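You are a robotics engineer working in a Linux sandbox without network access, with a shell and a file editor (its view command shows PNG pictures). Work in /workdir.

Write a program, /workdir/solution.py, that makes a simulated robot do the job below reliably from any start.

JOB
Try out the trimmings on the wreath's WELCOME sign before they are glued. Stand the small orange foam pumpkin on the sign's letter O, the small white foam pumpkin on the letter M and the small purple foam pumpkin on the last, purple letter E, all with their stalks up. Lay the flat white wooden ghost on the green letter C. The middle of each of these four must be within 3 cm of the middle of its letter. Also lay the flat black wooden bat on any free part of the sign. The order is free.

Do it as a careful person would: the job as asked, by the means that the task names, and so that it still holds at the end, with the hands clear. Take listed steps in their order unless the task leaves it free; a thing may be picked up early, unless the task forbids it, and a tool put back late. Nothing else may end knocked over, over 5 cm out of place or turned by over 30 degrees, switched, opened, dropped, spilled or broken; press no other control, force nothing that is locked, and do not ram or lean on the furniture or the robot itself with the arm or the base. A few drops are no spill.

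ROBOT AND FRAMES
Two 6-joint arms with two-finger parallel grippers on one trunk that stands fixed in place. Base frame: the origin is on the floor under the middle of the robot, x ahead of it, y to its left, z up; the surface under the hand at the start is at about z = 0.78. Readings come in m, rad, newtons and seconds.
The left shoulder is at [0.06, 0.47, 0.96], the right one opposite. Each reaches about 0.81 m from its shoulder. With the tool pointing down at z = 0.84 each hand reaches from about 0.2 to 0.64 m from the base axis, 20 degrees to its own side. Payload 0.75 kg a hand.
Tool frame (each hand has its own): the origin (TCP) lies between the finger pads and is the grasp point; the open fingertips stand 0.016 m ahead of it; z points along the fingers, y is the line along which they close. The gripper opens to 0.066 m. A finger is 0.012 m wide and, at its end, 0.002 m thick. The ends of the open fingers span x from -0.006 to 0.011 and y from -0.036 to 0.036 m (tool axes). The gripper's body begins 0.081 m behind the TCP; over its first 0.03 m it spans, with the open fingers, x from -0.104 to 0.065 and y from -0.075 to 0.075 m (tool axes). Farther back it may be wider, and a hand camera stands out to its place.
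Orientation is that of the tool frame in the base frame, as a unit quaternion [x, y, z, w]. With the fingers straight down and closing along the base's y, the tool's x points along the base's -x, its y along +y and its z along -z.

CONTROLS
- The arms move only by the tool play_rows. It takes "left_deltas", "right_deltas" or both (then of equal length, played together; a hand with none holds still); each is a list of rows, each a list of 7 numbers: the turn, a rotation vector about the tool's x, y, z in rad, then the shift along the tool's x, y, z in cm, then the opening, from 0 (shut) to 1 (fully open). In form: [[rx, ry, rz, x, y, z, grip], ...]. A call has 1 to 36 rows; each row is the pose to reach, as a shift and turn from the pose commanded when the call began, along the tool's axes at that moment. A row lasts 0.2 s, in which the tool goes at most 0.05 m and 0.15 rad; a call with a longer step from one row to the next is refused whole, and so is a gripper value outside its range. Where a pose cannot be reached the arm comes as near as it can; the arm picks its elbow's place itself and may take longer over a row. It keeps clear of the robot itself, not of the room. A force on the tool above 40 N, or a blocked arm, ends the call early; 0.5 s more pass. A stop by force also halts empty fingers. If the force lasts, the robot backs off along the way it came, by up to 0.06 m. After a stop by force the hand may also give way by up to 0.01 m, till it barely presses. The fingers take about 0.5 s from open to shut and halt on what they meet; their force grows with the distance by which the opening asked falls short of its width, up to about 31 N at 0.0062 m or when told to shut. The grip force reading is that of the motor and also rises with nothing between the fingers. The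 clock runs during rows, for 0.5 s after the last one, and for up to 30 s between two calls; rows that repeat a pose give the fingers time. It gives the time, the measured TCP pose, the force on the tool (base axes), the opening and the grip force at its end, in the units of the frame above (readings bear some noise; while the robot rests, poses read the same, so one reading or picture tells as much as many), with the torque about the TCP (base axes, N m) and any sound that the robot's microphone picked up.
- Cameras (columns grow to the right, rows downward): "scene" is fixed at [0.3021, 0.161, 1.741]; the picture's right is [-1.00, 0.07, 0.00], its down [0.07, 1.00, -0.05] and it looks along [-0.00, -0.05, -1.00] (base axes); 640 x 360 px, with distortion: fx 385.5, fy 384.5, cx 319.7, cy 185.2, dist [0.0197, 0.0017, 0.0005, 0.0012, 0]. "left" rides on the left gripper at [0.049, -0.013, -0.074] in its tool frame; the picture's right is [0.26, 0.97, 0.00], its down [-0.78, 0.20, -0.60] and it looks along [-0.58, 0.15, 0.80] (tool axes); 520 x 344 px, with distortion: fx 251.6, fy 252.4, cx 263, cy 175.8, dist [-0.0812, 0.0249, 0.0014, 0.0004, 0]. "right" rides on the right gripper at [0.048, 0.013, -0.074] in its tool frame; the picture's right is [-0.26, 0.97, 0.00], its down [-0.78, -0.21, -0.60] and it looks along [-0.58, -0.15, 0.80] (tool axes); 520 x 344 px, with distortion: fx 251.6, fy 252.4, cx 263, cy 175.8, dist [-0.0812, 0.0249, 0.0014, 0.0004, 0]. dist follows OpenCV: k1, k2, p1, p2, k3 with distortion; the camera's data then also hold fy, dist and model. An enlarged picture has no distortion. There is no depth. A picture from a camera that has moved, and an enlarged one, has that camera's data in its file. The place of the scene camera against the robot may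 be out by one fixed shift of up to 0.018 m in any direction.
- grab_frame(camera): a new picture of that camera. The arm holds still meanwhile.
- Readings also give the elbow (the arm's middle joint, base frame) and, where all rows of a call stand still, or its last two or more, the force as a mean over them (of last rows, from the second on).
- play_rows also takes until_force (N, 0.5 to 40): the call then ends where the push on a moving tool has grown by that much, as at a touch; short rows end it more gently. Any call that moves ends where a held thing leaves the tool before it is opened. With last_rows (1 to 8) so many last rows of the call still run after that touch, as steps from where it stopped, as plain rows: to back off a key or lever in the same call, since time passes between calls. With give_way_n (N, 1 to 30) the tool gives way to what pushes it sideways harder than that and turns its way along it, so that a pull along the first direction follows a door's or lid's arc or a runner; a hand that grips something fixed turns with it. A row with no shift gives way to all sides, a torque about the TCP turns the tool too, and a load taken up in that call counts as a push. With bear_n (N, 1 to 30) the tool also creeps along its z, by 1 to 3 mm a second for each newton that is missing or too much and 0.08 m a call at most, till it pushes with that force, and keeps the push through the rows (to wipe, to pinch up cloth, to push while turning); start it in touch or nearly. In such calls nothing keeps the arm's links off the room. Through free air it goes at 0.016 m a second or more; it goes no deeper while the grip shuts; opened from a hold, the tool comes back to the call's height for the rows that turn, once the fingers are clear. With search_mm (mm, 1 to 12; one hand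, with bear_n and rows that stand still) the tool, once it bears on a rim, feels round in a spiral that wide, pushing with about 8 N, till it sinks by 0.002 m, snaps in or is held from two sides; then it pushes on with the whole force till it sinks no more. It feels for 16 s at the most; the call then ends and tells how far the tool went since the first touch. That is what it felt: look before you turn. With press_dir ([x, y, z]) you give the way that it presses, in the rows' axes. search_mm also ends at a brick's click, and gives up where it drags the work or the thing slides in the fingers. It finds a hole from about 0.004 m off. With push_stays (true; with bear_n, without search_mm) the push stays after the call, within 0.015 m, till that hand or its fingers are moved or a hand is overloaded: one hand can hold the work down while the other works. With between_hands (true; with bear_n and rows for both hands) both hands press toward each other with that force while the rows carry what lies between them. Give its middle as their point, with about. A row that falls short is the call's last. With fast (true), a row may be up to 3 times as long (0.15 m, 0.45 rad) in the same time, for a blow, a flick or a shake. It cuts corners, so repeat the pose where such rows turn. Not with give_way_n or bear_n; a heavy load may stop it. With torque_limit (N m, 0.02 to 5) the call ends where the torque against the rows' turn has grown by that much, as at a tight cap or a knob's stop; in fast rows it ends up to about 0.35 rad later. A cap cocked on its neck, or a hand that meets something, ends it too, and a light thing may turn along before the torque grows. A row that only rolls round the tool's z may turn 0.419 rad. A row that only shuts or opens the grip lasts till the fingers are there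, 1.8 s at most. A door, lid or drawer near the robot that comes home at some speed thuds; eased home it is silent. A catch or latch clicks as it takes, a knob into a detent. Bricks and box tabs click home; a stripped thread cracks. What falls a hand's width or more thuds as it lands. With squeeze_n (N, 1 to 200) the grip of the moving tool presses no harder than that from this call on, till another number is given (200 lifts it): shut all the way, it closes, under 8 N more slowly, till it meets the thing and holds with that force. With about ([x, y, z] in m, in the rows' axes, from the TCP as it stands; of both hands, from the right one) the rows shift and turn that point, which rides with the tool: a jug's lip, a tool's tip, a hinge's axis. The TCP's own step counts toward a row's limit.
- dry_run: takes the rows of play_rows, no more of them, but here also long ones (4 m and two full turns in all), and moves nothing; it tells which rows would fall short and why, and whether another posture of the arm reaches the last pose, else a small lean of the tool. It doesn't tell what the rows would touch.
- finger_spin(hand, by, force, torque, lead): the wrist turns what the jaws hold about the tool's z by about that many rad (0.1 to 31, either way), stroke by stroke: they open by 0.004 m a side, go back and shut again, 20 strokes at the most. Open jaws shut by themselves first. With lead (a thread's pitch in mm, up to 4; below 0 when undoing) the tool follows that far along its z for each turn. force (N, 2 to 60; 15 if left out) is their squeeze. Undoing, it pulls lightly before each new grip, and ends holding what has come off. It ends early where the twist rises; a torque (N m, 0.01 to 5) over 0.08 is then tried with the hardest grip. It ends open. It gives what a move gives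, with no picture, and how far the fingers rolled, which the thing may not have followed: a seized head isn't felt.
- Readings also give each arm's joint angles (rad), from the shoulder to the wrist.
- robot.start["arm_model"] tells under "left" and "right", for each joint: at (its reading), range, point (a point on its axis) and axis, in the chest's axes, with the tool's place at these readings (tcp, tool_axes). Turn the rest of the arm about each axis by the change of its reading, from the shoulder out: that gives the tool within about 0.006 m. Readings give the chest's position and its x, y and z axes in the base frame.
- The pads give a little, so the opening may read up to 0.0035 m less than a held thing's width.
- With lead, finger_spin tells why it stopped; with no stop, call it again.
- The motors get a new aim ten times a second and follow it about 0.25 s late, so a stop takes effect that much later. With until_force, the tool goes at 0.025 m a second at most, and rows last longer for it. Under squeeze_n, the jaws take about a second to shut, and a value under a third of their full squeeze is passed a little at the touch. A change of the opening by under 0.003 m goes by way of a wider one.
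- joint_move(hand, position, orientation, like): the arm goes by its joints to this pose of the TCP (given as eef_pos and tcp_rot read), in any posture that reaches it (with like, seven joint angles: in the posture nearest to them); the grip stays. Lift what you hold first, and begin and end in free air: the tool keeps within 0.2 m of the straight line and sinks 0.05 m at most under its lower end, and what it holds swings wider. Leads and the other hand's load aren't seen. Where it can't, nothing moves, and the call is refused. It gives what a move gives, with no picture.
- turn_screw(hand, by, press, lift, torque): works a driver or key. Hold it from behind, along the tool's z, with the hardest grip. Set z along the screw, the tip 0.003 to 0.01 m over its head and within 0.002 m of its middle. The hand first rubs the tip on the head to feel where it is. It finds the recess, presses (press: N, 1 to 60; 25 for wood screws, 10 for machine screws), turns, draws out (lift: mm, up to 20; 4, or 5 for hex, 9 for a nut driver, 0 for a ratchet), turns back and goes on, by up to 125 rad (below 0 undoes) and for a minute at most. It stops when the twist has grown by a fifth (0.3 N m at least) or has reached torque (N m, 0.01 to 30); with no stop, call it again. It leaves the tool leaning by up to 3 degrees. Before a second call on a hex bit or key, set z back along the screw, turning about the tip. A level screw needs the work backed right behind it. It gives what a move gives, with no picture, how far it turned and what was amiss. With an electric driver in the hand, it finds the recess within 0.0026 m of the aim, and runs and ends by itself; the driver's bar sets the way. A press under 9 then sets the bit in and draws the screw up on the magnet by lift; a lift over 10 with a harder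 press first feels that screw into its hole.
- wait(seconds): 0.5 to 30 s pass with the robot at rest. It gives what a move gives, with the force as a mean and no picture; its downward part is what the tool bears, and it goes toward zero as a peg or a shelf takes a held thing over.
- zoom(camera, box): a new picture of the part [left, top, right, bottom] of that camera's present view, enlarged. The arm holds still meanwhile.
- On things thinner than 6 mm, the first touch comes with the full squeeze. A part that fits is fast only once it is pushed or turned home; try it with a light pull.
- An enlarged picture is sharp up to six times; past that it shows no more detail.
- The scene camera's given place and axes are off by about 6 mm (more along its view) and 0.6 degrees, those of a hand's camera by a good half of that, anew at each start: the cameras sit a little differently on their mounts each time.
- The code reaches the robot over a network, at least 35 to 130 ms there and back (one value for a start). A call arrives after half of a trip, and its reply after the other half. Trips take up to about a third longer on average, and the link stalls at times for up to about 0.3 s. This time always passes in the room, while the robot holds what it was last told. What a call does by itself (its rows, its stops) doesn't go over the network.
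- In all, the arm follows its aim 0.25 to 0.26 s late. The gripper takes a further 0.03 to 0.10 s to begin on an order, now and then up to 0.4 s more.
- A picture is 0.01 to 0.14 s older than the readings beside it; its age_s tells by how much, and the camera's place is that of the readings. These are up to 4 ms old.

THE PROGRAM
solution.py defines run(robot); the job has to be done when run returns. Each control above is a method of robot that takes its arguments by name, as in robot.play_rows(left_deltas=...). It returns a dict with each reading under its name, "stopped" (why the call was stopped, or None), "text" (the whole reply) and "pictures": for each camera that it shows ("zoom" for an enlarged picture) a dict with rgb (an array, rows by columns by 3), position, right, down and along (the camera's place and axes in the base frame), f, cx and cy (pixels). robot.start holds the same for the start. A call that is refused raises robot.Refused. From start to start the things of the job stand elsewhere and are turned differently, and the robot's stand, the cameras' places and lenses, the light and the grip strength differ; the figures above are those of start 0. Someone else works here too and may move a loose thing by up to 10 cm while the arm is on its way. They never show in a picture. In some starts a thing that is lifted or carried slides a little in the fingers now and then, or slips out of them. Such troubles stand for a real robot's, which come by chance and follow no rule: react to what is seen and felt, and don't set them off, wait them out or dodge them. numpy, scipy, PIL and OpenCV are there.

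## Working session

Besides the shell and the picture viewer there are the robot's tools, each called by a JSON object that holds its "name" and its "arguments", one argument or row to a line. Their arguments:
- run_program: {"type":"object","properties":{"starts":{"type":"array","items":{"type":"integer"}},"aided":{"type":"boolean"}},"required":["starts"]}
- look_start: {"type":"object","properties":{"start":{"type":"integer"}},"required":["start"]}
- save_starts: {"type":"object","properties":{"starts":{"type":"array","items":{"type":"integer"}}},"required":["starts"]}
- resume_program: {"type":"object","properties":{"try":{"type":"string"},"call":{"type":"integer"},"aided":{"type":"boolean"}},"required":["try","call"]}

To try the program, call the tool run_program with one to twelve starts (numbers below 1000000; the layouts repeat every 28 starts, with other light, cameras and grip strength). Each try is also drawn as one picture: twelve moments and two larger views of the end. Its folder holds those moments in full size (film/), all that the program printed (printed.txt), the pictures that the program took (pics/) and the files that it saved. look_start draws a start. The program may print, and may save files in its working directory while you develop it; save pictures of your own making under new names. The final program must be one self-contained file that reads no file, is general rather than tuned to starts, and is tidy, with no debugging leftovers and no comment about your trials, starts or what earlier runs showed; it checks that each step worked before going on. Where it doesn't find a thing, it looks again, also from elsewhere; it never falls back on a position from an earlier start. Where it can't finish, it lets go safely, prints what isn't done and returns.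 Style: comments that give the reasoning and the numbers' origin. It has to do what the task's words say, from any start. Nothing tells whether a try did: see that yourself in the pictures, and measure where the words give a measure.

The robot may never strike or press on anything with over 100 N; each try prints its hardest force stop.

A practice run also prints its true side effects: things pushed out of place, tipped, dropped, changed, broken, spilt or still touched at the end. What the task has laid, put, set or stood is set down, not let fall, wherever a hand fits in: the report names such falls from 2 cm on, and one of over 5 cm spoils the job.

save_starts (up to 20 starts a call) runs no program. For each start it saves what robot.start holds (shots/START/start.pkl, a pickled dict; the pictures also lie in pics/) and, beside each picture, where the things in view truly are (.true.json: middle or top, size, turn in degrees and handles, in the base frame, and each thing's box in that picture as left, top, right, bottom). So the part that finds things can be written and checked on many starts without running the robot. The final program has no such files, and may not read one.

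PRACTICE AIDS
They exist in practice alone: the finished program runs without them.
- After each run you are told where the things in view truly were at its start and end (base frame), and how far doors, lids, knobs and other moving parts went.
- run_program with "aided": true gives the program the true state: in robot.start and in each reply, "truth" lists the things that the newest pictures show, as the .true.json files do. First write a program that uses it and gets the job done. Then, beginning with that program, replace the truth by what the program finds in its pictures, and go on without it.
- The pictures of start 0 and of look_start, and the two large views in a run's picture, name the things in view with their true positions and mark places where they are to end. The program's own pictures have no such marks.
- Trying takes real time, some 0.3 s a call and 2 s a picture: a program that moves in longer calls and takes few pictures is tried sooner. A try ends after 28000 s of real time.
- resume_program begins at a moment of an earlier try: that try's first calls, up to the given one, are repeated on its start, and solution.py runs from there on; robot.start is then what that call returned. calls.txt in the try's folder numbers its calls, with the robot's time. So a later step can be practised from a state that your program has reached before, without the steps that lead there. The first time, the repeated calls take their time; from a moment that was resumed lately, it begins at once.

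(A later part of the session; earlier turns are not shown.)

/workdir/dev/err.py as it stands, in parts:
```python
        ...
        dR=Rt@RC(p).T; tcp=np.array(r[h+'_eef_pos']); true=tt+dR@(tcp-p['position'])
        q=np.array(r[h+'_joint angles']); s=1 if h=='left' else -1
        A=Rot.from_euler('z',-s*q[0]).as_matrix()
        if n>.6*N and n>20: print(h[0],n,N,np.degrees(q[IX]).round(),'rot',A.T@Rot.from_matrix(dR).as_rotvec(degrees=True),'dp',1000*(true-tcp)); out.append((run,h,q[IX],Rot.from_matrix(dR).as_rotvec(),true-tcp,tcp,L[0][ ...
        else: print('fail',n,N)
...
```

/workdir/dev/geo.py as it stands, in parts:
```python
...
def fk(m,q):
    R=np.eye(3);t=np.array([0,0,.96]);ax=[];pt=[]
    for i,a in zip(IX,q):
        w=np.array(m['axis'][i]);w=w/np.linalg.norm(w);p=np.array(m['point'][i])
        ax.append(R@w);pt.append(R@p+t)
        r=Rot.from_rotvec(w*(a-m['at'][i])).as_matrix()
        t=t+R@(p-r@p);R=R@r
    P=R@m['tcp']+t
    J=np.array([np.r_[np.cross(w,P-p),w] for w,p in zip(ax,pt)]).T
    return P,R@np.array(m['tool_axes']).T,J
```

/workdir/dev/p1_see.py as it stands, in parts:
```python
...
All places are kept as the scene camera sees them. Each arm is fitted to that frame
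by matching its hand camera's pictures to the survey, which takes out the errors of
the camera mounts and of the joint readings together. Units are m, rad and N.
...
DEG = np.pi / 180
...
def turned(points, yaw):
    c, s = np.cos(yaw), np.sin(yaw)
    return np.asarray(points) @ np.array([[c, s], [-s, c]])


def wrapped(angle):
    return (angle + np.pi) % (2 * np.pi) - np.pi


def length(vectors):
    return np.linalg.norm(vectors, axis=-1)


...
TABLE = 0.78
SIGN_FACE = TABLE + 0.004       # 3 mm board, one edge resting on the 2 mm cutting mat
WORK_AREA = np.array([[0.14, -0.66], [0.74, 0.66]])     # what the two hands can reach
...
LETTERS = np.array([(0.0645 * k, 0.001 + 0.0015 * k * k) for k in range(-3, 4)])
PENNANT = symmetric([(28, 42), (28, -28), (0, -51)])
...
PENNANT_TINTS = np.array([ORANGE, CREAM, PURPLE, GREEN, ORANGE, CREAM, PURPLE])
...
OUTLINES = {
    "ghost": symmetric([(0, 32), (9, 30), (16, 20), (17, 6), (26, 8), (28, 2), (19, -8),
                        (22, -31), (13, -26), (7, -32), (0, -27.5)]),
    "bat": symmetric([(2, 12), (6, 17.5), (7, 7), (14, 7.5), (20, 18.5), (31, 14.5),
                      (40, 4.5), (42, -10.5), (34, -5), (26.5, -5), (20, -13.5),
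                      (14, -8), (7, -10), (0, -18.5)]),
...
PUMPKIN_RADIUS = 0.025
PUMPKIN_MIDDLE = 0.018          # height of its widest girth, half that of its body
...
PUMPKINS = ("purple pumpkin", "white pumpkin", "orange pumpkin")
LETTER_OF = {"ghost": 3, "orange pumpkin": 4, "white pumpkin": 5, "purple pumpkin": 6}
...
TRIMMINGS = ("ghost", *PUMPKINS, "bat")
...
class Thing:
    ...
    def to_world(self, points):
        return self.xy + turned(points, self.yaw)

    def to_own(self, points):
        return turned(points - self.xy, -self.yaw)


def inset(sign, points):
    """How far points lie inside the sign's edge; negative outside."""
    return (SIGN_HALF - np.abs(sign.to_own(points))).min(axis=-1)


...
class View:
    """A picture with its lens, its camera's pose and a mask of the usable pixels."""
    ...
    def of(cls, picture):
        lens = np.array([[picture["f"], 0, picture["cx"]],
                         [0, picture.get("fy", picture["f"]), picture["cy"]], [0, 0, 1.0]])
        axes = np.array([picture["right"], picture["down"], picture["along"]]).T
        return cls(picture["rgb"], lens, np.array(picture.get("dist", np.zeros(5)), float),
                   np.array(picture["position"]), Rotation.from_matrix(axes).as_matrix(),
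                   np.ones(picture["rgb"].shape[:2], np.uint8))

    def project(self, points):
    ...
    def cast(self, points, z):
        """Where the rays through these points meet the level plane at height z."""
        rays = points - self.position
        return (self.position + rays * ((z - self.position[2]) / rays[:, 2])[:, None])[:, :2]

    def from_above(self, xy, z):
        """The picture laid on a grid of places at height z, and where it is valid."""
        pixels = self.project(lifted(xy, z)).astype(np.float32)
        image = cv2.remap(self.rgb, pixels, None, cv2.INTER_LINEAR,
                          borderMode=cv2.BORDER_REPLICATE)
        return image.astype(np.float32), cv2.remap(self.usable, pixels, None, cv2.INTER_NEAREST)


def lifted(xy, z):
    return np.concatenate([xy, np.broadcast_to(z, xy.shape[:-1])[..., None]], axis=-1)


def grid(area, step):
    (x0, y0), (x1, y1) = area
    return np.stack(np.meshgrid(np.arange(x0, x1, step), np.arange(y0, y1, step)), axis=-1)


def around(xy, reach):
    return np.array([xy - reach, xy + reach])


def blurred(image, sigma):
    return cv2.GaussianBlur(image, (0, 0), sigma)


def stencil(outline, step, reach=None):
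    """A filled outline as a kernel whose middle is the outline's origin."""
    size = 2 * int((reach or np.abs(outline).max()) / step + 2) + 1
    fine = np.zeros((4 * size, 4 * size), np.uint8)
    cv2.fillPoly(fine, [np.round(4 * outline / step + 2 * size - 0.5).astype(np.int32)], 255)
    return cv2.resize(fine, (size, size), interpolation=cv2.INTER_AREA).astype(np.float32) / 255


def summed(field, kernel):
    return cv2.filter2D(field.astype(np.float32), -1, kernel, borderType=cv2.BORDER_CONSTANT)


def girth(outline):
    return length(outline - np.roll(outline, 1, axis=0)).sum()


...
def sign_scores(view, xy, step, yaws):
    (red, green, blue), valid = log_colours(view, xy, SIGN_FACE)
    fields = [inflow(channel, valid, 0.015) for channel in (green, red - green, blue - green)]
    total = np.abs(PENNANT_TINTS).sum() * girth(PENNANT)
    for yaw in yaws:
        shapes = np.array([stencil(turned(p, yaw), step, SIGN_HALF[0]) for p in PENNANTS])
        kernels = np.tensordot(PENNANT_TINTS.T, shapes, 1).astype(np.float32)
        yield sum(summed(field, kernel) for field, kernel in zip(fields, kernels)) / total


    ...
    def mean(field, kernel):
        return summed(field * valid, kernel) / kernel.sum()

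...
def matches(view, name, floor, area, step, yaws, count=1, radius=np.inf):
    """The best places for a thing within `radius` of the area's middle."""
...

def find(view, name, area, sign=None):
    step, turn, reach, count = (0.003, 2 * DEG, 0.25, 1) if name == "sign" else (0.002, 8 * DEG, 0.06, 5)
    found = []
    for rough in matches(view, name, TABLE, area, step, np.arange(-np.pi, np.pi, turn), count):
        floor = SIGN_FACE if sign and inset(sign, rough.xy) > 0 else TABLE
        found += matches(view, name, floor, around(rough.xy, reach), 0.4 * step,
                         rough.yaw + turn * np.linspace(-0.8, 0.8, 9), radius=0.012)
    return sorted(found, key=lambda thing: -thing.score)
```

View /workdir/m.png

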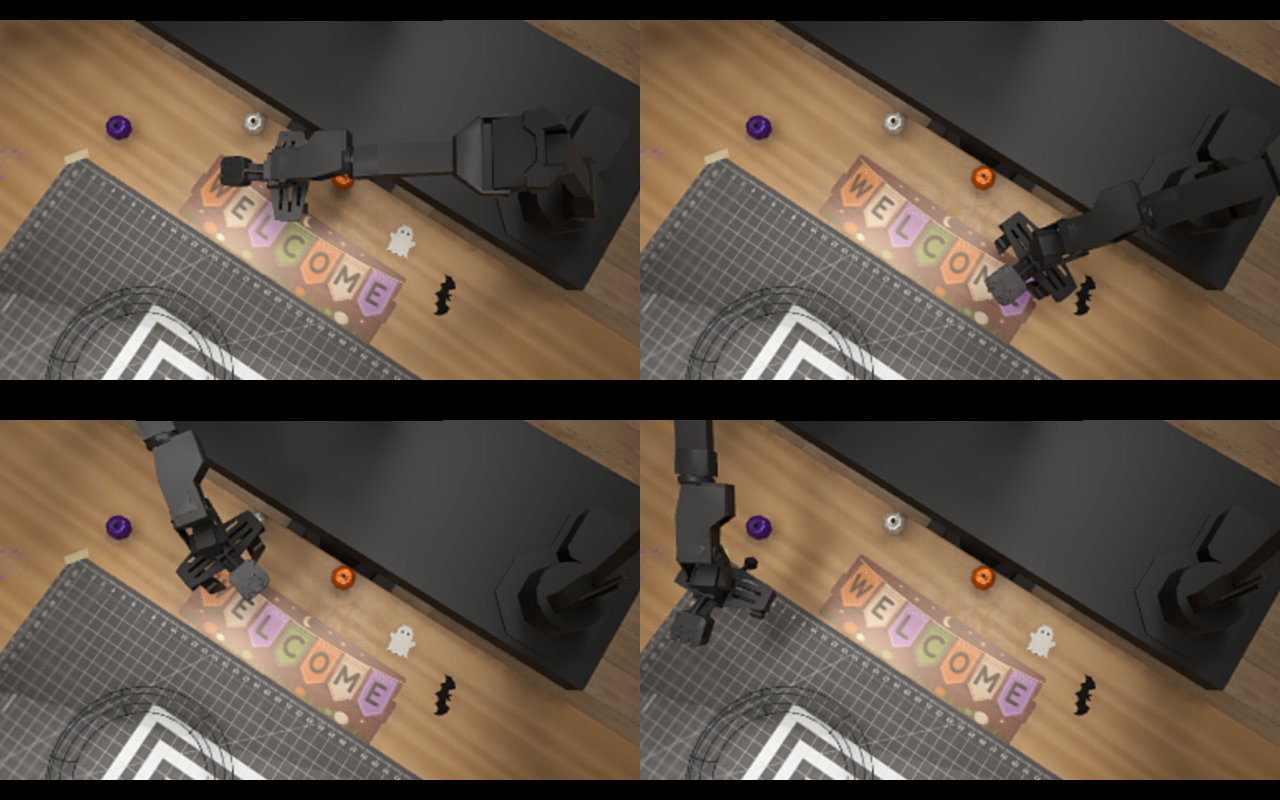

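```bash
cd /workdir; python3 - <<'EOF'
s=open('dev/p1_see.py').read()
s=s.replace("total = np.abs(PENNANT_TINTS).sum() * girth(PENNANT)","total = np.abs(PENNANT_TINTS).sum() * girth(PENNANT) / step")
s=s.replace("""    for yaw in yaws:
        yield summed(field, stencil(turned(OUTLINES[name], yaw), step)) / girth(OUTLINES[name])
""","""    outline = OUTLINES[name]
    for yaw in yaws:
        yield summed(field, stencil(turned(outline, yaw), step)) * step / girth(outline)
""")
s=s[:s.index("def find(view")]+'''def find(view, name, area, known):
    """The best match in the area, or None. `known` holds the things already found."""
    step, turn, reach, count = (0.003, 2 * DEG, 0.25, 1) if name == "sign" else (0.002, 8 * DEG, 0.06, 6)
    found = []
    for rough in matches(view, name, TABLE, area, step, np.arange(-np.pi, np.pi, turn), count):
        on_sign = name != "sign" and "sign" in known and inset(known["sign"], rough.xy) > 0
        found += matches(view, name, SIGN_FACE if on_sign else TABLE, around(rough.xy, reach),
                         0.4 * step, rough.yaw + turn * np.linspace(-0.8, 0.8, 9), radius=0.012)
    if name == "white pumpkin" and "ghost" in known:
        # The ghost's round head with a dark eye in it looks much the same.
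        found = [thing for thing in found if length(thing.xy - known["ghost"].xy) > 0.025]
    found.sort(key=lambda thing: -thing.score)
    debug("find", view, name, area, dict(known), found)
    return found[0] if found and found[0].score > LEAST_SCORE[name] else None


LEAST_SCORE = {"sign": 0.25, "ghost": 0.65, "bat": 0.65, **dict.fromkeys(PUMPKINS, 0.85)}


def detail(image):
    return blurred(image, 1.0) - blurred(image, 4.0)


def matched_patches(view, survey, sign, half, search):
    """Pairs of points: where this view puts a patch of the table, and where the survey
    has it. Patch size and search range are in mm."""
    height = view.position[2] - TABLE
    reach = min(1.7 * height, 0.33)     # beyond 60 degrees of slant the view is too coarse
    xy = grid(around(view.position[:2], reach + search / 1000), 0.001)
    on_sign = inset(sign, xy) > -0.005
    z = np.where(on_sign, SIGN_FACE, TABLE + 0.002)     # what else has a pattern is the mat
    (seen, valid), (mapped, _) = view.from_above(xy, z), survey.from_above(xy, z)
    seen, mapped = detail(seen), detail(mapped)
    valid[length(xy - view.position[:2]) > reach] = 0
    valid = cv2.erode(valid, np.ones((2 * half + 3, 2 * half + 3)))
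    if search > 12:                     # the mat's grid repeats every 25 mm
        valid[~on_sign] = 0
    here, shifts, wide = [], [], half + search
    for row, col in np.argwhere(valid[::12, ::12]) * 12:
        patch = seen[row - half:row + half + 1, col - half:col + half + 1]
        if patch.std() < 3:
            continue
        fit = cv2.matchTemplate(mapped[row - wide:row + wide + 1, col - wide:col + wide + 1],
                                patch, cv2.TM_CCOEFF_NORMED)
        v, u = np.unravel_index(fit.argmax(), fit.shape)
        if fit[v, u] > 0.55 and 0 < v < fit.shape[0] - 1 and 0 < u < fit.shape[1] - 1:
            du, dv = ((c - a) / (4 * b - 2 * a - 2 * c + 1e-9)      # a parabola's top
                      for a, b, c in (fit[v, u - 1:u + 2], fit[v - 1:v + 2, u]))
            here.append([*xy[row, col], z[row, col]])
            shifts.append([u + du - search, v + dv - search, 0])
    here = np.reshape(here, (-1, 3))
    return here, here + np.reshape(shifts, (-1, 3)) / 1000


def registered(view, survey, sign):
    """A hand camera's view with the pose at which it agrees with the survey, or None."""
    def moved(change):
        return replace(view, position=view.position + change[:3],
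                       axes=Rotation.from_rotvec(change[3:]).as_matrix() @ view.axes)

    def misfit(change):
        other = moved(change)
        points = other.position + (here - view.position) @ view.axes @ other.axes.T
        gaps = other.cast(points, there[:, 2]) - there[:, :2]
        return np.r_[gaps.ravel() / noise, change[:3] / 0.03, change[3:] / 0.1]

    for half, search, noise in ((20, 60, 0.003), (16, 10, 0.001), (14, 5, 0.0006), (14, 3, 0.0006)):
        here, there = matched_patches(view, survey, sign, half, search)
        if len(here) < 8:
            return None
        shifts = there - here
        alike = length(shifts[:, None] - shifts) < 0.010
        largest = alike[alike.sum(axis=1).argmax()]
        here, there = here[largest], there[largest]
        fit = least_squares(misfit, np.zeros(6), loss="soft_l1", x_scale=0.01)
        view = moved(fit.x)
    good = length(fit.fun[:-6].reshape(-1, 2)) * noise < 0.001
    debug("reg", good.sum(), len(good))
    return view if good.sum() >= 60 and good.mean() > 0.6 else None
'''
open('dev/p1_see.py','w').write(s)
EOF
cat > dev/p2_arm.py <<'EOF'


# ---------------------------------------------------------------------------
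# The arms. An "aim" is [x, y, z, yaw, lean] of the TCP in the survey's frame: the
# fingers point down, leaning forward toward the heading `yaw`, and close level.
# ---------------------------------------------------------------------------

FULL_OPENING = 0.066
TIP_CORNER = np.array([0.0085, 0.0, 0.016])     # a fingertip's corner on the camera's side
HAND_LENGTH = 0.200             # from wrist to TCP in the arm model
FULL_STRETCH = 0.607            # from shoulder to wrist, likewise
JOINTS = [0, 1, 3, 4, 5, 6]     # the third of the seven readings is a fixed joint
TRAVEL_HEIGHT = TABLE + 0.13    # the fingertips pass 6 cm above the stalks

# What calibration may adjust, with the error to expect in each: the joints' zeros,
# the shoulder's sag per metre of reach, shift and scale of the survey's frame, and
# shift and turn of the hand camera on its mount.
ZEROS, SAG, SHIFT, SCALE = slice(0, 6), 6, slice(7, 10), 10
MOUNT_SHIFT, MOUNT_TURN = slice(11, 14), slice(14, 17)
SPREAD = np.r_[[0.02] * 3, [0.05] * 3, 0.02, [0.02] * 3, 0.012, [0.004] * 3, [0.006] * 3]


class Setback(Exception):
    """A step did not work out; the next round starts from a fresh look."""


def tool_axes(yaw, lean):
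    return Rotation.from_euler("ZY", [yaw, np.pi - lean]).as_matrix()


def pose_gap(goal, pose):
    return np.r_[goal[0] - pose[0], Rotation.from_matrix(goal[1] @ pose[1].T).as_rotvec()]


class Arm:
    def __init__(self, robot, side):
        self.robot, self.side, self.reading = robot, side, robot.start
        self.outward = 1 if side == "left" else -1
        self.model = {key: np.array(value) for key, value in robot.start["arm_model"][side].items()}
        self.chest = np.array(robot.start["chest position"])
        self.errors = np.zeros(len(SPREAD))
        self.command = np.array(self.read("eef_pos")), Rotation.from_quat(self.read("tcp_rot")).as_matrix()
        self.command_known = False
        self.opening = FULL_OPENING
        # Friction leaves each joint behind its command, the shoulder by over a centimetre
        # at the hand. The lead it needs is learnt for both ways of moving.
        self.leads = np.zeros((2, 6))
        self.rising = np.zeros(6, int)
        camera, (tcp, axes) = View.of(robot.start["pictures"][side]), self.command
        self.mount = axes.T @ (camera.position - tcp), axes.T @ camera.axes
        self.beside_fingers = camera.usable

    def read(self, name):
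        return self.reading[f"{self.side}_{name}"]

    def joints(self):
        return np.array(self.read("joint angles"))[JOINTS]

    def chain(self, joints):
        """TCP, tool axes and Jacobian by the robot's own model."""
        turn, shift, hinges = np.eye(3), self.chest, []
        for k, angle in zip(JOINTS, joints):
            axis, point = self.model["axis"][k], self.model["point"][k]
            hinges.append((turn @ axis, turn @ point + shift))
            step = cv2.Rodrigues(axis * (angle - self.model["at"][k]))[0]
            turn, shift = turn @ step, shift + turn @ (point - step @ point)
        tcp = turn @ self.model["tcp"] + shift
        axes, points = np.array(hinges).transpose(1, 0, 2)
        return tcp, turn @ self.model["tool_axes"].T, np.c_[np.cross(axes, tcp - points), axes].T

    def tool_pose(self, joints, errors):
        """Where the tool truly is, in the survey's frame, at these joint readings."""
        joints = joints + errors[ZEROS]
        joints[1] += errors[SAG] * (length((self.chain(joints)[0] - self.model["point"][1])[:2]) - 0.45)
        tcp, axes, _ = self.chain(joints)
        return self.in_survey(tcp, errors), axes

    @staticmethod
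    def in_survey(point, errors):
        return point + errors[SHIFT] + errors[SCALE] * (point - [0.4, 0, TABLE])

    def camera_pose(self, joints, errors):
        tcp, axes = self.tool_pose(joints, errors)
        return (tcp + axes @ (self.mount[0] + errors[MOUNT_SHIFT]),
                axes @ cv2.Rodrigues(errors[MOUNT_TURN])[0] @ self.mount[1])

    def shoulder(self):
        return self.in_survey(self.chest + self.model["point"][1], self.errors)

    def heading(self, xy):
        """The yaw that points straight away from the shoulder."""
        away = xy - self.shoulder()[:2]
        return np.arctan2(away[..., 1], away[..., 0])

    def aim(self):
        """Where the hand is now."""
        tcp, axes = self.tool_pose(self.joints(), self.errors)
        heading = self.heading(tcp[:2])
        yaw = heading + wrapped(np.arctan2(-axes[0, 1], axes[1, 1]) - heading)
        return np.r_[tcp, yaw, np.arcsin(-axes[2, 0])]

    def within_reach(self, aim):
        """The aim, drawn in toward the shoulder if the arm would be fully stretched."""
        wrist = aim[:3] - HAND_LENGTH * tool_axes(*aim[3:])[:, 2] - self.shoulder()
        allowed = np.sqrt((FULL_STRETCH - 0.008) ** 2 - wrist[2] ** 2)
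        return aim - np.r_[wrist[:2] * max(0, 1 - allowed / length(wrist[:2])), 0, 0, 0]

    def joints_for(self, aim, joints):
        goal = aim[:3], tool_axes(*aim[3:])
        for _ in range(5):
            gap = pose_gap(goal, self.tool_pose(joints, self.errors))
            jacobian = self.chain(joints)[2]
            joints = joints + np.linalg.solve(jacobian.T @ jacobian + 1e-5 * np.eye(6), jacobian.T @ gap)
        return joints

    def play(self, poses, **options):
        """Command these poses, one a row."""
        for first in range(0, len(poses), 36):
            batch, (tcp, axes) = poses[first:first + 36], self.command
            rows = [[*Rotation.from_matrix(axes.T @ turn).as_rotvec(), *(100 * axes.T @ (place - tcp)),
                     self.opening / FULL_OPENING] for place, turn in batch]
            self.reading = self.robot.play_rows(**{f"{self.side}_deltas": np.array(rows).tolist()}, **options)
            self.command = batch[-1]
            if self.reading["stopped"] or "out of reach" in self.reading["text"]:
                self.command, self.command_known = self.chain(self.joints())[:2], False
                raise Setback(self.reading["stopped"] or "the hand did not get there")

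    def move(self, *aims, speed=0.15):
        """Go along straight lines through the aims, slowing down toward the last."""
        corners = np.array([self.aim(), *aims])
        legs = np.diff(corners, axis=0)
        # In rows of 0.2 s. Of a row's 0.15 rad, 0.04 are left for changes of the lead.
        marks = np.r_[0, np.cumsum(np.maximum(length(legs[:, :3]) / (0.2 * speed), length(legs[:, 3:]) / 0.11))]
        to_go = np.r_[0, 0, 0.1, 0.4, np.arange(1, marks[-1])]
        joints = turning_point = self.joints()
        rising = self.rising.copy()
        lead = self.leads[rising, range(6)]
        poses = []
        for mark in marks[-1] - to_go[to_go <= marks[-1]][::-1]:
            aim = np.array([np.interp(mark, marks, column) for column in corners.T])
            joints = self.joints_for(self.within_reach(aim), joints)
            under_way = np.abs(joints - turning_point) > 0.002
            rising[under_way] = (joints > turning_point)[under_way]
            turning_point = np.where(under_way, joints, turning_point)
            lead = lead + np.clip(self.leads[rising, range(6)] - lead, -0.025, 0.025)
            poses += self.steps(poses[-1] if poses else self.command, self.chain(joints + lead)[:2])
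        self.play(poses)
        self.rising, self.last_lead = rising, joints + lead - self.joints()
        debug("move", self, aims[-1])

    @staticmethod
    def steps(start, end):
        """The way between two poses in as many steps as the rows' limits ask for."""
        gap = pose_gap(end, start)
        count = int(max(length(gap[:3]) / 0.048, length(gap[3:]) / 0.145)) + 1
        return [(start[0] + part[:3], cv2.Rodrigues(part[3:])[0] @ start[1])
                for part in np.outer(np.arange(1, count + 1) / count, gap)]

    def go(self, *aims, within=0.01, speed=0.15):
        """Move through free air, learning the joints' leads, till the last aim is met."""
        for _ in range(4):
            self.move(*aims, speed=speed)
            self.leads[self.rising, range(6)] = np.clip(self.last_lead, -0.06, 0.06)
            aims = aims[-1:]
            if length((self.within_reach(aims[0]) - self.aim())[:3]) < within:
                return

    def grip(self, opening, **options):
        self.opening = opening
        self.play([self.command] * 4, **options)

    def park(self):
        """Rise, and swing out to the side, clear of the scene camera's view."""
        here = self.aim()
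        if here[2] < TRAVEL_HEIGHT:
            self.move(np.r_[here[:2], TRAVEL_HEIGHT + 0.02, here[3:]])
        if not self.command_known:
            # Rows count from the commanded pose, which no reading tells; this sets it.
            tcp, axes = self.chain(self.joints())[:2]
            self.reading = self.robot.joint_move(
                hand=self.side, position=tcp.tolist(), like=list(self.read("joint angles")),
                orientation=Rotation.from_matrix(axes).as_quat().tolist())
            self.command, self.command_known = (tcp, axes), True
        self.opening = FULL_OPENING
        self.go(self.gate(), np.array([0.22, 0.70 * self.outward, 1.0, 45 * DEG * self.outward, 0]), within=0.05)

    def gate(self):
        """An aim in front of the shoulder, by which the hand leaves and enters its park."""
        return np.array([0.35, 0.50 * self.outward, 0.98, 0, 0])

    def travel(self, aim, within):
        """Bring the empty hand to an aim from above."""
        here = self.aim()
        first = self.gate() if abs(here[1]) > 0.62 else np.r_[here[:2], max(here[2], TRAVEL_HEIGHT), here[3:]]
        self.go(first, np.r_[aim[:2], max(aim[2] + 0.02, TRAVEL_HEIGHT), aim[3:]], aim, within=within)

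    def look(self):
        picture = self.robot.grab_frame(camera=self.side)["pictures"][self.side]
        position, axes = self.camera_pose(self.joints(), self.errors)
        return replace(View.of(picture), position=position, axes=axes, usable=self.beside_fingers)

    def tip_pixels(self, view, errors, nudge=0.0):
        """Where the open fingertips' corners belong in the hand camera's picture."""
        corners = np.array([TIP_CORNER + [nudge, side * (FULL_OPENING / 2 - nudge), nudge / 2] for side in (-1, 1)])
        return replace(view, position=self.mount[0] + errors[MOUNT_SHIFT],
                       axes=cv2.Rodrigues(errors[MOUNT_TURN])[0] @ self.mount[1]).project(corners)

    def find_fingers(self, views):
        """Mask the open fingers, which are black in every view; give their corners' pixels."""
        dark = np.max([blurred(view.rgb.max(axis=2), 0.7) for view in views], axis=0) < 80
        _, labels, stats, _ = cv2.connectedComponentsWithStats(dark.astype(np.uint8))
        fingers = dark & (stats[:, cv2.CC_STAT_AREA] > 2000)[labels]
        self.beside_fingers = 1 - cv2.dilate(fingers.astype(np.uint8), np.ones((7, 7)))
        pixels, nominal = np.argwhere(fingers)[:, ::-1], np.zeros(len(SPREAD))
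        corners = []
        for guess, beyond in zip(self.tip_pixels(views[0], nominal), self.tip_pixels(views[0], nominal, 0.001)):
            near = pixels[length(pixels - guess) < 50]
            corners.append(near[(near @ (beyond - guess)).argmax()] if len(near) else guess)
        return np.array(corners)

    def calibrate(self, survey, sign):
        """Look at the sign in several postures and fit the arm's errors to those views."""
        along = sorted((sign.to_world([u, 0]) for u in (-0.17, -0.06, 0.06, 0.17)),
                       key=lambda xy: length(xy - self.shoulder()[:2]))
        start = View.of(self.robot.start["pictures"][self.side])
        sightings = []
        # Each posture: the spot looked at, the yaw off the heading, and the lean.
        for postures in (((0, 0, 0), (0, -55, 0), (2, 0, 20), (1, 60, 0)),
                         ((1, 30, 15), (1, -30, 0), (0, 25, 10))):
            shots = []
            for spot, off, lean in postures:
                yaw = self.heading(along[spot]) + off * DEG * self.outward
                back = turned([0.03 + 0.15 * np.sin(lean * DEG), 0], yaw)
                self.travel(np.r_[along[spot] - back, TRAVEL_HEIGHT, yaw, lean * DEG], within=0.05)
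                shots.append((self.joints(), self.look()))
            tips = self.find_fingers([start] + [view for _, view in shots])
            for joints, view in shots:
                view = registered(replace(view, usable=self.beside_fingers), survey, sign)
                if view:
                    sightings.append((joints, (view.position, view.axes)))

            def misfit(errors):
                # Backlash leaves about 1 mm and 4 mrad in each view; a corner is good to a pixel.
                gaps = [pose_gap(pose, self.camera_pose(joints, errors)) / np.repeat([0.001, 0.004], 3)
                        for joints, pose in sightings]
                return np.r_[np.ravel(gaps), (self.tip_pixels(start, errors) - tips).ravel(), errors / SPREAD]

            fit = least_squares(misfit, self.errors, loss="soft_l1", f_scale=2, x_scale=SPREAD)
            self.errors = fit.x
            debug("cal", self, fit, len(sightings))
            if (np.abs(fit.fun[:6 * len(sightings)]).reshape(-1, 6).max(axis=1) < 3).sum() >= 4:
                return
        if len(sightings) < 2:
            raise Setback(f"the {self.side} hand's pictures do not match the survey")
EOF
cat > dev/p3_job.py <<'EOF'


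# ---------------------------------------------------------------------------
# Planning
# ---------------------------------------------------------------------------

# Pinches of the flat things in their own frames: middle, closing direction, width.
# The ghost has parallel sides at its waist; the bat is held by its ears and its tail.
PINCHES = {"ghost": ((0, -0.017), 0, 0.041), "bat": ((0, 0), 90 * DEG, 0.036)}
HOVER = 0.07                    # backed off this far, the fingertips are clear of any stalk
DECK = np.array([0.175, 0.86])  # front edge and top of the plate that carries the arms
# A hand that points straight down cannot reach the far letters. It keeps one lean from
# pick to place, so that what it carries stays level.
LEANS = np.arange(0, 41, 5) * DEG
YAWS = np.arange(-180, 180, 10) * DEG


def hand_points(opening):
    """Points on fingers and gripper body in the tool frame; the fingers widen from
    their 12 by 3 mm tips to the body, 97 mm behind."""
    points = [(x, side * (opening / 2 + y), 0.016 - 0.097 * t)
              for t in np.linspace(0, 1, 9) for side in (-1, 1)
              for x in (-0.005 - 0.02 * t, 0.003, 0.010 + 0.02 * t) for y in (0, 0.003 + 0.04 * t)]
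    points += [(x, y, -0.081) for x in (-0.104, 0.065) for y in (-0.03, 0, 0.03)]
    return np.array(points + [(0.06, y, -0.066) for y in (-0.025, 0, 0.025)])    # the camera


def width_of(name):
    return PINCHES[name][2] if name in PINCHES else 2 * PUMPKIN_RADIUS


def opening_for(name):
    return min(FULL_OPENING, width_of(name) + (0.013 if name in PINCHES else 0.016))


def rim_of(name):
    if name in OUTLINES:
        return OUTLINES[name]
    return np.array([turned([PUMPKIN_RADIUS, 0], a) for a in np.arange(0, 360, 20) * DEG])


def clearance(arm, points, things):
    """For each set of points, its least distance from the pumpkins and the robot's deck."""
    gap = np.maximum(points[..., 0] - arm.errors[SHIFT][0] - DECK[0], points[..., 2] - DECK[1])
    for thing in things:
        if thing.name in PUMPKINS:      # with its stalk, a pumpkin about fills a ball
            middle = np.r_[thing.xy, thing.floor + 0.021]
            gap = np.minimum(gap, length(points - middle) - PUMPKIN_RADIUS - 0.002)
    return gap.min(axis=-1)


def crowding(gap, wanted):
    """A cost that is nothing with the wanted room and 10 at a touch."""
    return 10 * np.maximum(0, 1 - gap / wanted) ** 2


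def grasp_aims(name, xy, floor, own_yaw, yaw, lean):
    """The aims at which the hand holds the thing, for each of the places xy."""
    axes = tool_axes(yaw, lean)
    if name in PINCHES:
        # The very tips hold it, their lowest corners on the floor.
        xy = xy + turned(PINCHES[name][0], own_yaw) - (axes @ [0.004, 0, 0.015])[:2]
        tcp = lifted(xy, floor - (axes @ TIP_CORNER)[2])
    else:
        # The tips reach 11 mm past the widest girth and stay 7 mm off the floor.
        tcp = lifted(xy, floor + PUMPKIN_MIDDLE) - axes @ [0.003, 0, 0.005]
    return np.c_[tcp, np.tile([yaw, lean], (len(tcp), 1))]


def backed_off(aim, distance):
    return aim - np.r_[distance * tool_axes(*aim[3:])[:, 2], 0, 0]


def best_aim(arm, name, aims, others, extra=0.0):
    """The least awkward of aims that share yaw and lean, with its cost."""
    yaw, lean = aims[0, 3:]
    axes = tool_axes(yaw, lean)
    heading = arm.heading(aims[:, :2])
    twist = wrapped(yaw - heading)
    wrist = aims[:, :3] - (HAND_LENGTH + HOVER / 2) * axes[:, 2] - arm.shoulder()
    hand = aims[:, None, :3] + hand_points(opening_for(name)) @ axes.T
    cost = (extra + 0.3 * twist ** 2 + crowding(clearance(arm, hand, others), 0.018)
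            + crowding(FULL_STRETCH - length(wrist), 0.03))
    cost[(length(wrist) > FULL_STRETCH - 0.012) | (length(wrist[:, :2]) < 0.13) | (np.abs(twist) > 135 * DEG)] = np.inf
    k = cost.argmin()
    return cost[k], np.r_[aims[k, :3], heading[k] + twist[k], lean]


def cheapest(options):
    return min(options, key=lambda option: option[0])


def plan_pick(arm, thing, others, lean, yaws=YAWS):
    if thing.name in PINCHES:
        yaws = thing.yaw + PINCHES[thing.name][1] + np.array([-90, 90]) * DEG
    return cheapest(best_aim(arm, thing.name, grasp_aims(thing.name, thing.xy[None], thing.floor, thing.yaw, yaw, lean), others)
                    for yaw in yaws)


def free_room(sign, rims, others):
    """How far each rim keeps from the sign's edge and from the other trimmings."""
    room = inset(sign, rims)
    for other in others:
        room = np.minimum(room, length(rims - other.xy) - length(rim_of(other.name)).max())
    return room.min(axis=-1)


def plan_place(arm, thing, pick, sign, others, relay=None):
    """Where to put down what was taken at `pick`: on its letter, or else on a free part
    of the sign, within the reach of the arm `relay` if that is to take it on."""
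    name, lean = thing.name, pick[4]
    anywhere = relay or name not in LETTER_OF
    if anywhere:
        spots = sign.to_world(grid([(-0.2, -0.03), (0.201, 0.031)], 0.015).reshape(-1, 2))
    else:
        spots = sign.to_world(LETTERS[[LETTER_OF[name]]])
    options = []
    for yaw in YAWS:
        own_yaw = thing.yaw + yaw - pick[3]
        extra = 0.1 * abs(wrapped(yaw - pick[3]))
        if anywhere:
            extra += crowding(free_room(sign, spots[:, None] + turned(rim_of(name), own_yaw), others), 0.03)
        if relay:
            extra += 20 * np.maximum(0, length(spots - relay.shoulder()[:2]) - 0.55)
        options.append(best_aim(arm, name, grasp_aims(name, spots, SIGN_FACE, own_yaw, yaw, lean), others, extra))
    return cheapest(options)


def plan_move(arms, thing, sign, others):
    """The cost, arm, pick aim and relay arm (or None) for a thing's next move."""
    options = [(np.inf, None, None, None)]
    for arm, other_arm in (arms, arms[::-1]):
        # Passing on helps only with what the other arm cannot well reach already.
        relays = [None] + [other_arm] * int(length(thing.xy - other_arm.shoulder()[:2]) > 0.62 and thing.floor == TABLE)
        for lean in LEANS:
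            pick_cost, pick = plan_pick(arm, thing, others, lean)
            for relay in relays if np.isfinite(pick_cost) else []:
                place_cost, _ = plan_place(arm, thing, pick, sign, others, relay)
                lean_cost = 2 * lean + crowding(45 * DEG - lean, 22 * DEG)
                options.append((pick_cost + place_cost + lean_cost + 4 * bool(relay), arm, pick, relay))
    return cheapest(options)


def plan_carry(arm, name, start, place, floor_z, others):
    """Aims from start to above place. The load goes round the pumpkins, low, so that it
    comes to no harm if it slips; over them only where there is no way round."""
    load = lifted(rim_of(name).max() * np.array([turned([1, 0], a) for a in YAWS[::3]]), 0.0)
    middle = (start + place) / 2
    options = []
    for height, penalty in ((0.028, 0), (0.075, 2)):
        for shift in grid(around(np.zeros(2), 0.121), 0.04).reshape(-1, 2):
            way = np.array([start, middle + np.r_[shift, 0, 0, 0], place])
            way[:, 2] = floor_z + height
            # It must stay over the table, and short of the wreath beyond the sign.
            way[1, 0] = np.clip(way[1, 0], min(start[0], place[0]), max(start[0], place[0]) + 0.08)
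            way[1] = arm.within_reach(way[1])
            aims = np.vstack([np.linspace(way[0], way[1], 12), np.linspace(way[1], way[2], 12)])
            hand = hand_points(width_of(name))
            gaps = []
            for aim in aims:
                axes = tool_axes(*aim[3:])
                points = aim[:3] + np.vstack([hand @ axes.T, load + axes @ [0, 0, 0.012]])
                gaps.append(clearance(arm, points, others))
            cost = penalty + length(np.diff(way[:, :2], axis=0)).sum() + crowding(np.array(gaps), 0.025).max()
            options.append((cost, way))
    return cheapest(options)[1]


# ---------------------------------------------------------------------------
# The job
# ---------------------------------------------------------------------------

NEAR_ENOUGH = 0.016             # of the 30 mm allowed, the rest is left for errors of sight
MOST_TRIES = 7                  # for each trimming


class Job:
    def __init__(self, robot):
        self.robot = robot
        self.arms = Arm(robot, "left"), Arm(robot, "right")
        self.things = {}

    def others(self, name):
        return [thing for thing in self.things.values() if thing.name not in (name, "sign")]

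    def overview(self):
        return View.of(self.robot.grab_frame(camera="scene")["pictures"]["scene"])

    def sharp_overview(self):
        """The scene picture at 1 mm a pixel, pieced together from enlargements."""
        view = self.overview()
        gain = np.clip((view.position[2] - TABLE) / view.lens[0, 0] / 0.001, 1.5, 5)
        size = np.array(view.rgb.shape[1::-1])
        lens, large = np.diag([gain, gain, 1]) @ view.lens, tuple((size * gain).astype(int))
        maps = cv2.initUndistortRectifyMap(view.lens, view.dist, None, lens, large, cv2.CV_32FC1)
        rgb = cv2.remap(view.rgb, *maps, cv2.INTER_CUBIC, borderMode=cv2.BORDER_REPLICATE)
        pixels = view.project(lifted(grid([(0.2, -0.5), (0.66, 0.56)], 0.03), TABLE)).reshape(-1, 2)
        pixels = pixels[((pixels > 0) & (pixels < size)).all(axis=1)]
        tile = size / gain
        for index in np.unique((pixels - pixels.min(axis=0)) // (0.96 * tile), axis=0):
            corner = np.clip(pixels.min(axis=0) + (0.96 * index - 0.02) * tile, 0, size - tile)
            box = np.r_[corner, corner + tile].astype(int).tolist()
            part = View.of(self.robot.zoom(camera="scene", box=box)["pictures"]["zoom"])
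            cv2.warpAffine(part.rgb, (lens @ np.linalg.inv(part.lens))[:2], large, rgb,
                           borderMode=cv2.BORDER_TRANSPARENT)
        return replace(view, rgb=rgb, lens=lens, dist=np.zeros(5), usable=np.ones(rgb.shape[:2], np.uint8))

    def survey(self):
        """Find everything anew; the arms must be parked."""
        view, self.things = self.sharp_overview(), {}
        for name in ("sign", *TRIMMINGS):
            thing = find(view, name, WORK_AREA, self.things)
            if thing:
                self.things[name] = thing
        return view

    def in_place(self, name):
        thing, sign = self.things.get(name), self.things.get("sign")
        if not (thing and sign and thing.upright):
            return False
        if name in LETTER_OF:
            return length(sign.to_own(thing.xy) - LETTERS[LETTER_OF[name]]) < NEAR_ENOUGH
        return free_room(sign, thing.to_world(rim_of(name)), self.others(name)) > 0

    def line_up(self, arm, name, pick):
        """Hover over the thing till the hand camera has it in line; give the final aim."""
        arm.travel(backed_off(pick, HOVER), within=0.004)
        for _ in range(4):
            thing = find(arm.look(), name, around(self.things[name].xy, 0.15), self.things)
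            if not thing:
                raise Setback("it is no longer where it was")
            self.things[name] = thing
            cost, pick = plan_pick(arm, thing, self.others(name), pick[4], [pick[3]])
            if cost > 10:
                raise Setback("it has to be taken another way")
            gap = backed_off(pick, HOVER) - arm.aim()
            if length(gap[:3]) < 0.006 and abs(gap[3]) < 6 * DEG:
                return pick
            arm.travel(backed_off(pick, HOVER), within=0.004)
        raise Setback("it does not stay put")

    def pick_up(self, arm, name, pick):
        """Close the fingers on the thing; give the TCP's height over the thing's foot."""
        arm.opening = opening_for(name)
        if name in PINCHES:
            arm.go(backed_off(pick, 0.012), within=0.002, speed=0.08)
            # Only tips that touch the floor catch a 3 mm edge. The soft arm presses with
            # about 1.4 N for each mm by which it is kept from its aim.
            for depth in (0.003, 0.006, 0.009, 0.012):
                arm.move(pick - [0, 0, depth, 0, 0], speed=0.04)
                if arm.aim()[2] > pick[2] - depth + 0.002:
                    break
        else:
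            arm.go(backed_off(pick, 0.035), within=0.003, speed=0.08)
            arm.move(pick, speed=0.06)
        if arm.aim()[2] > pick[2] + 0.008:
            raise Setback("the fingers met something on the way down")
        arm.grip(0.0, squeeze_n=20 if name in PINCHES else 12)
        debug("grip", arm, name, pick)
        if not self.holds(arm, name):
            raise Setback("the fingers missed it")
        return arm.aim()[2] - self.things[name].floor

    @staticmethod
    def holds(arm, name):
        return 0.4 * width_of(name) < arm.read("gripper_width") < width_of(name) + 0.008

    def fetch(self, arm, name, pick, relay):
        pick = self.line_up(arm, name, pick)
        thing, others = self.things[name], self.others(name)
        height = self.pick_up(arm, name, pick)
        try:
            for _ in range(3):
                sign = self.things["sign"]
                cost, place = plan_place(arm, thing, pick, sign, others, relay)
                if not np.isfinite(cost):
                    raise Setback("its place has got out of reach")
                arm.go(*plan_carry(arm, name, arm.aim(), place, TABLE + height, others), within=0.004, speed=0.1)
                debug("grip", arm, name, place)
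                if not self.holds(arm, name):
                    raise Setback("it slipped out of the fingers")
                # The sign is loose too. The arm hides only a part of it.
                now = find(self.overview(), "sign", WORK_AREA, {}) or sign
                if length(now.to_world(LETTERS) - sign.to_world(LETTERS)).max() < 0.008:
                    break
                self.things["sign"] = now
        finally:
            self.let_go(arm, name, height)

    def let_go(self, arm, name, height):
        """Set down what the hand holds right where it is, and open the fingers."""
        if arm.read("gripper_width") > 0.004:
            here = arm.aim()
            floor = SIGN_FACE if inset(self.things["sign"], here[:2]) > 0 else TABLE
            # Fingertips that opened while pressing on the sign would drag it.
            spare = 0.001 if name in PINCHES else -0.001
            down = np.r_[here[:2], floor + height + spare, here[3:]]
            arm.move(down, speed=0.05)
        arm.grip(opening_for(name))
        debug("grip", arm, name, arm.aim())
        arm.move(backed_off(arm.aim(), HOVER), speed=0.08)

    def work(self):
        for arm in self.arms:
            arm.park()
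        survey = self.survey()
        for arm in self.arms:
            arm.calibrate(survey, self.things["sign"])
            arm.park()
        tries = dict.fromkeys(TRIMMINGS, 0)
        while True:
            self.survey()
            to_do = [name for name in TRIMMINGS if name in self.things and not self.in_place(name) and tries[name] < MOST_TRIES]
            if not to_do:
                return
            name = to_do[0]
            tries[name] += 1
            cost, arm, pick, relay = plan_move(self.arms, self.things[name], self.things["sign"], self.others(name))
            debug("plan", name, cost, arm, pick, relay)
            if not arm:
                continue
            try:
                self.fetch(arm, name, pick, relay)
            except Setback as setback:
                print(f"{name}: {setback}")
                arm.grip(opening_for(name))
            arm.park()


def run(robot):
    job = Job(robot)
    job.work()
    left = [name for name in TRIMMINGS if not job.in_place(name)]
    print("Not done: " + ", ".join(left) if left else "All five trimmings are in their places.")
EOF
cat > dev/p4_debug.py <<'EOF'


import pickle, time
np.set_printoptions(precision=1, suppress=True, linewidth=200)
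_LOG, _TXT, _VIEWS, _STATE = [], [], {}, {}
def debug(kind, *a):
    if kind == "find":
        view, name, area, known, found = a
        if id(view.rgb) not in _VIEWS:
            _VIEWS[id(view.rgb)] = (view, dict(vars(view), rgb=cv2.imencode(".jpg", view.rgb, [cv2.IMWRITE_JPEG_QUALITY, 97, cv2.IMWRITE_JPEG_SAMPLING_FACTOR, cv2.IMWRITE_JPEG_SAMPLING_FACTOR_444])[1], usable=cv2.imencode(".png", view.usable)[1]))
        _LOG.append((_VIEWS[id(view.rgb)][1], name, area, {k: dict(vars(v)) for k, v in known.items()}, [dict(vars(f)) for f in found], _STATE.get("truth")))
        f = found[0]
        _TXT.append("  find#%d %s %s %s yaw %.0f score %.2f/%.2f %s" % (len(_LOG) - 1, "S" if view.position[2] > 1.4 else "H", name, 1000 * f.xy, f.yaw / DEG, f.score, max([g.score for g in found if length(g.xy - f.xy) > .02], default=0), np.round(getattr(f, "cues", 0), 2).tolist()))
    elif kind == "move":
        arm, aim = a
        u = np.array([1000] * 3 + [1 / DEG] * 2)
        _TXT.append("    move %s %s err %s lead %s F %s t %s" % (arm.side[0], (aim * u).round(), (arm.aim() - arm.within_reach(aim)) * u, (1000 * arm.last_lead).round(), arm.read("contact_force"), arm.reading["clock"]))
    elif kind == "cal":
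        arm, fit, n = a
        _TXT.append("cal %s n %d %s\n   res %s tips %s" % (arm.side, n, (1000 * fit.x).round(), np.abs(fit.fun[:6 * n]).reshape(-1, 6).max(axis=1), fit.fun[6 * n:6 * n + 4]))
    elif kind == "grip":
        arm, name, aim = a
        _TXT.append("  grip %s w %.1f f %s off %s t %s" % (name, 1000 * arm.read("gripper_width"), arm.read("finger_force"), 1000 * (arm.aim() - aim)[:3], arm.reading["clock"]))
        if _STATE.get("pics"): arm.look()
    elif kind == "plan":
        name, cost, arm, pick, relay = a
        _TXT.append("plan %s cost %.1f %s %s relay %s" % (name, cost, arm and arm.side, arm and pick * ([1000] * 3 + [1 / DEG] * 2), bool(relay)))
    else:
        _TXT.append("  %s %s" % (kind, " ".join(map(str, a))))
class _Spy:
    def __init__(self, r): self._r = r
    def __getattr__(self, n):
        f = getattr(self._r, n)
        if n in ("start", "Refused"): return f
        def g(**k):
            r = f(**k)
            if r.get("pictures"): _STATE["truth"] = r.get("truth")
            odd = [l for l in r["text"].split("\n") if not l.startswith(("clock", "left_", "right_", "chest", "left joints allow", "right joints allow", "taken")) and "times; it has" not in l]
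            if odd or r["stopped"]: _TXT.append("!! %s %s %s t %s" % (n, r["stopped"], odd, r.get("clock")))
            return r
        return g
_run = run
def run(robot):
    _STATE["pics"] = PICS
    try:
        _run(_Spy(robot))
    finally:
        open("out.txt", "w").write("\n".join(_TXT) + "\n")
        pickle.dump(_LOG, open("log.pkl", "wb"))
EOF
cat > dev/build.sh <<'EOF'
cd /workdir; cat dev/p1_see.py dev/p2_arm.py dev/p3_job.py dev/p4_debug.py > solution.py; echo "PICS=${1:-0}" >> solution.py; python3 -c "import solution"; cp solution.py dev/sol.py
EOF
bash dev/build.sh 1
```

```text
(no output)
```

{"name": "run_program", "arguments": {
  "starts": [0],
  "aided": true
}}

```text
start 0: the program ran to its end; ended at 297 s after 145 calls; force stops 0; side effects: none; picture: runs/008_start0/film.png
truly, at the start (base frame, m): wooden ghost middle [0.328, 0.108, 0.781], turned -90.0 degrees; welcome sign middle [0.484, 0.06, 0.783], turned -90.0 degrees; wooden bat middle [0.467, 0.363, 0.781], turned -63.0 degrees; foam pumpkin middle [0.345, -0.144, 0.804], turned 114.0 degrees; sign face top [0.484, -0.062, 0.784], turned -91.0 degrees; foam pumpkin middle [0.277, -0.008, 0.804], turned 23.0 degrees; foam pumpkin middle [0.468, -0.216, 0.804], turned -108.0 degrees; tied mesh curl middle [0.777, 0.208, 0.824], its own corners [[0.758, 0.268, 0.803], [0.824, 0.181, 0.826], [0.809, 0.165, 0.824], [0.72, 0.222, 0.812]], 82% lying open; tied mesh curl middle [0.8, 0.144, 0.832], its own corners [[0.797, 0.171, 0.834], [0.831, 0.161, 0.832], [0.822, 0.135, 0.828], [0.771, 0.115, 0.819]], 100% lying open
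truly, at the end (base frame, m): wooden ghost middle [0.484, 0.055, 0.786], turned -122.0 degrees; welcome sign middle [0.482, 0.057, 0.783], turned -91.0 degrees; wooden bat middle [0.482, 0.165, 0.786], turned -50.0 degrees; foam pumpkin middle [0.487, -0.084, 0.809], turned 134.0 degrees; sign face top [0.479, -0.065, 0.784], turned -92.0 degrees; foam pumpkin middle [0.48, -0.011, 0.808], turned 14.0 degrees; foam pumpkin middle [0.494, -0.139, 0.809], turned -113.0 degrees
purple pumpkin: it is no longer where it was
All five trimmings are in their places.
```

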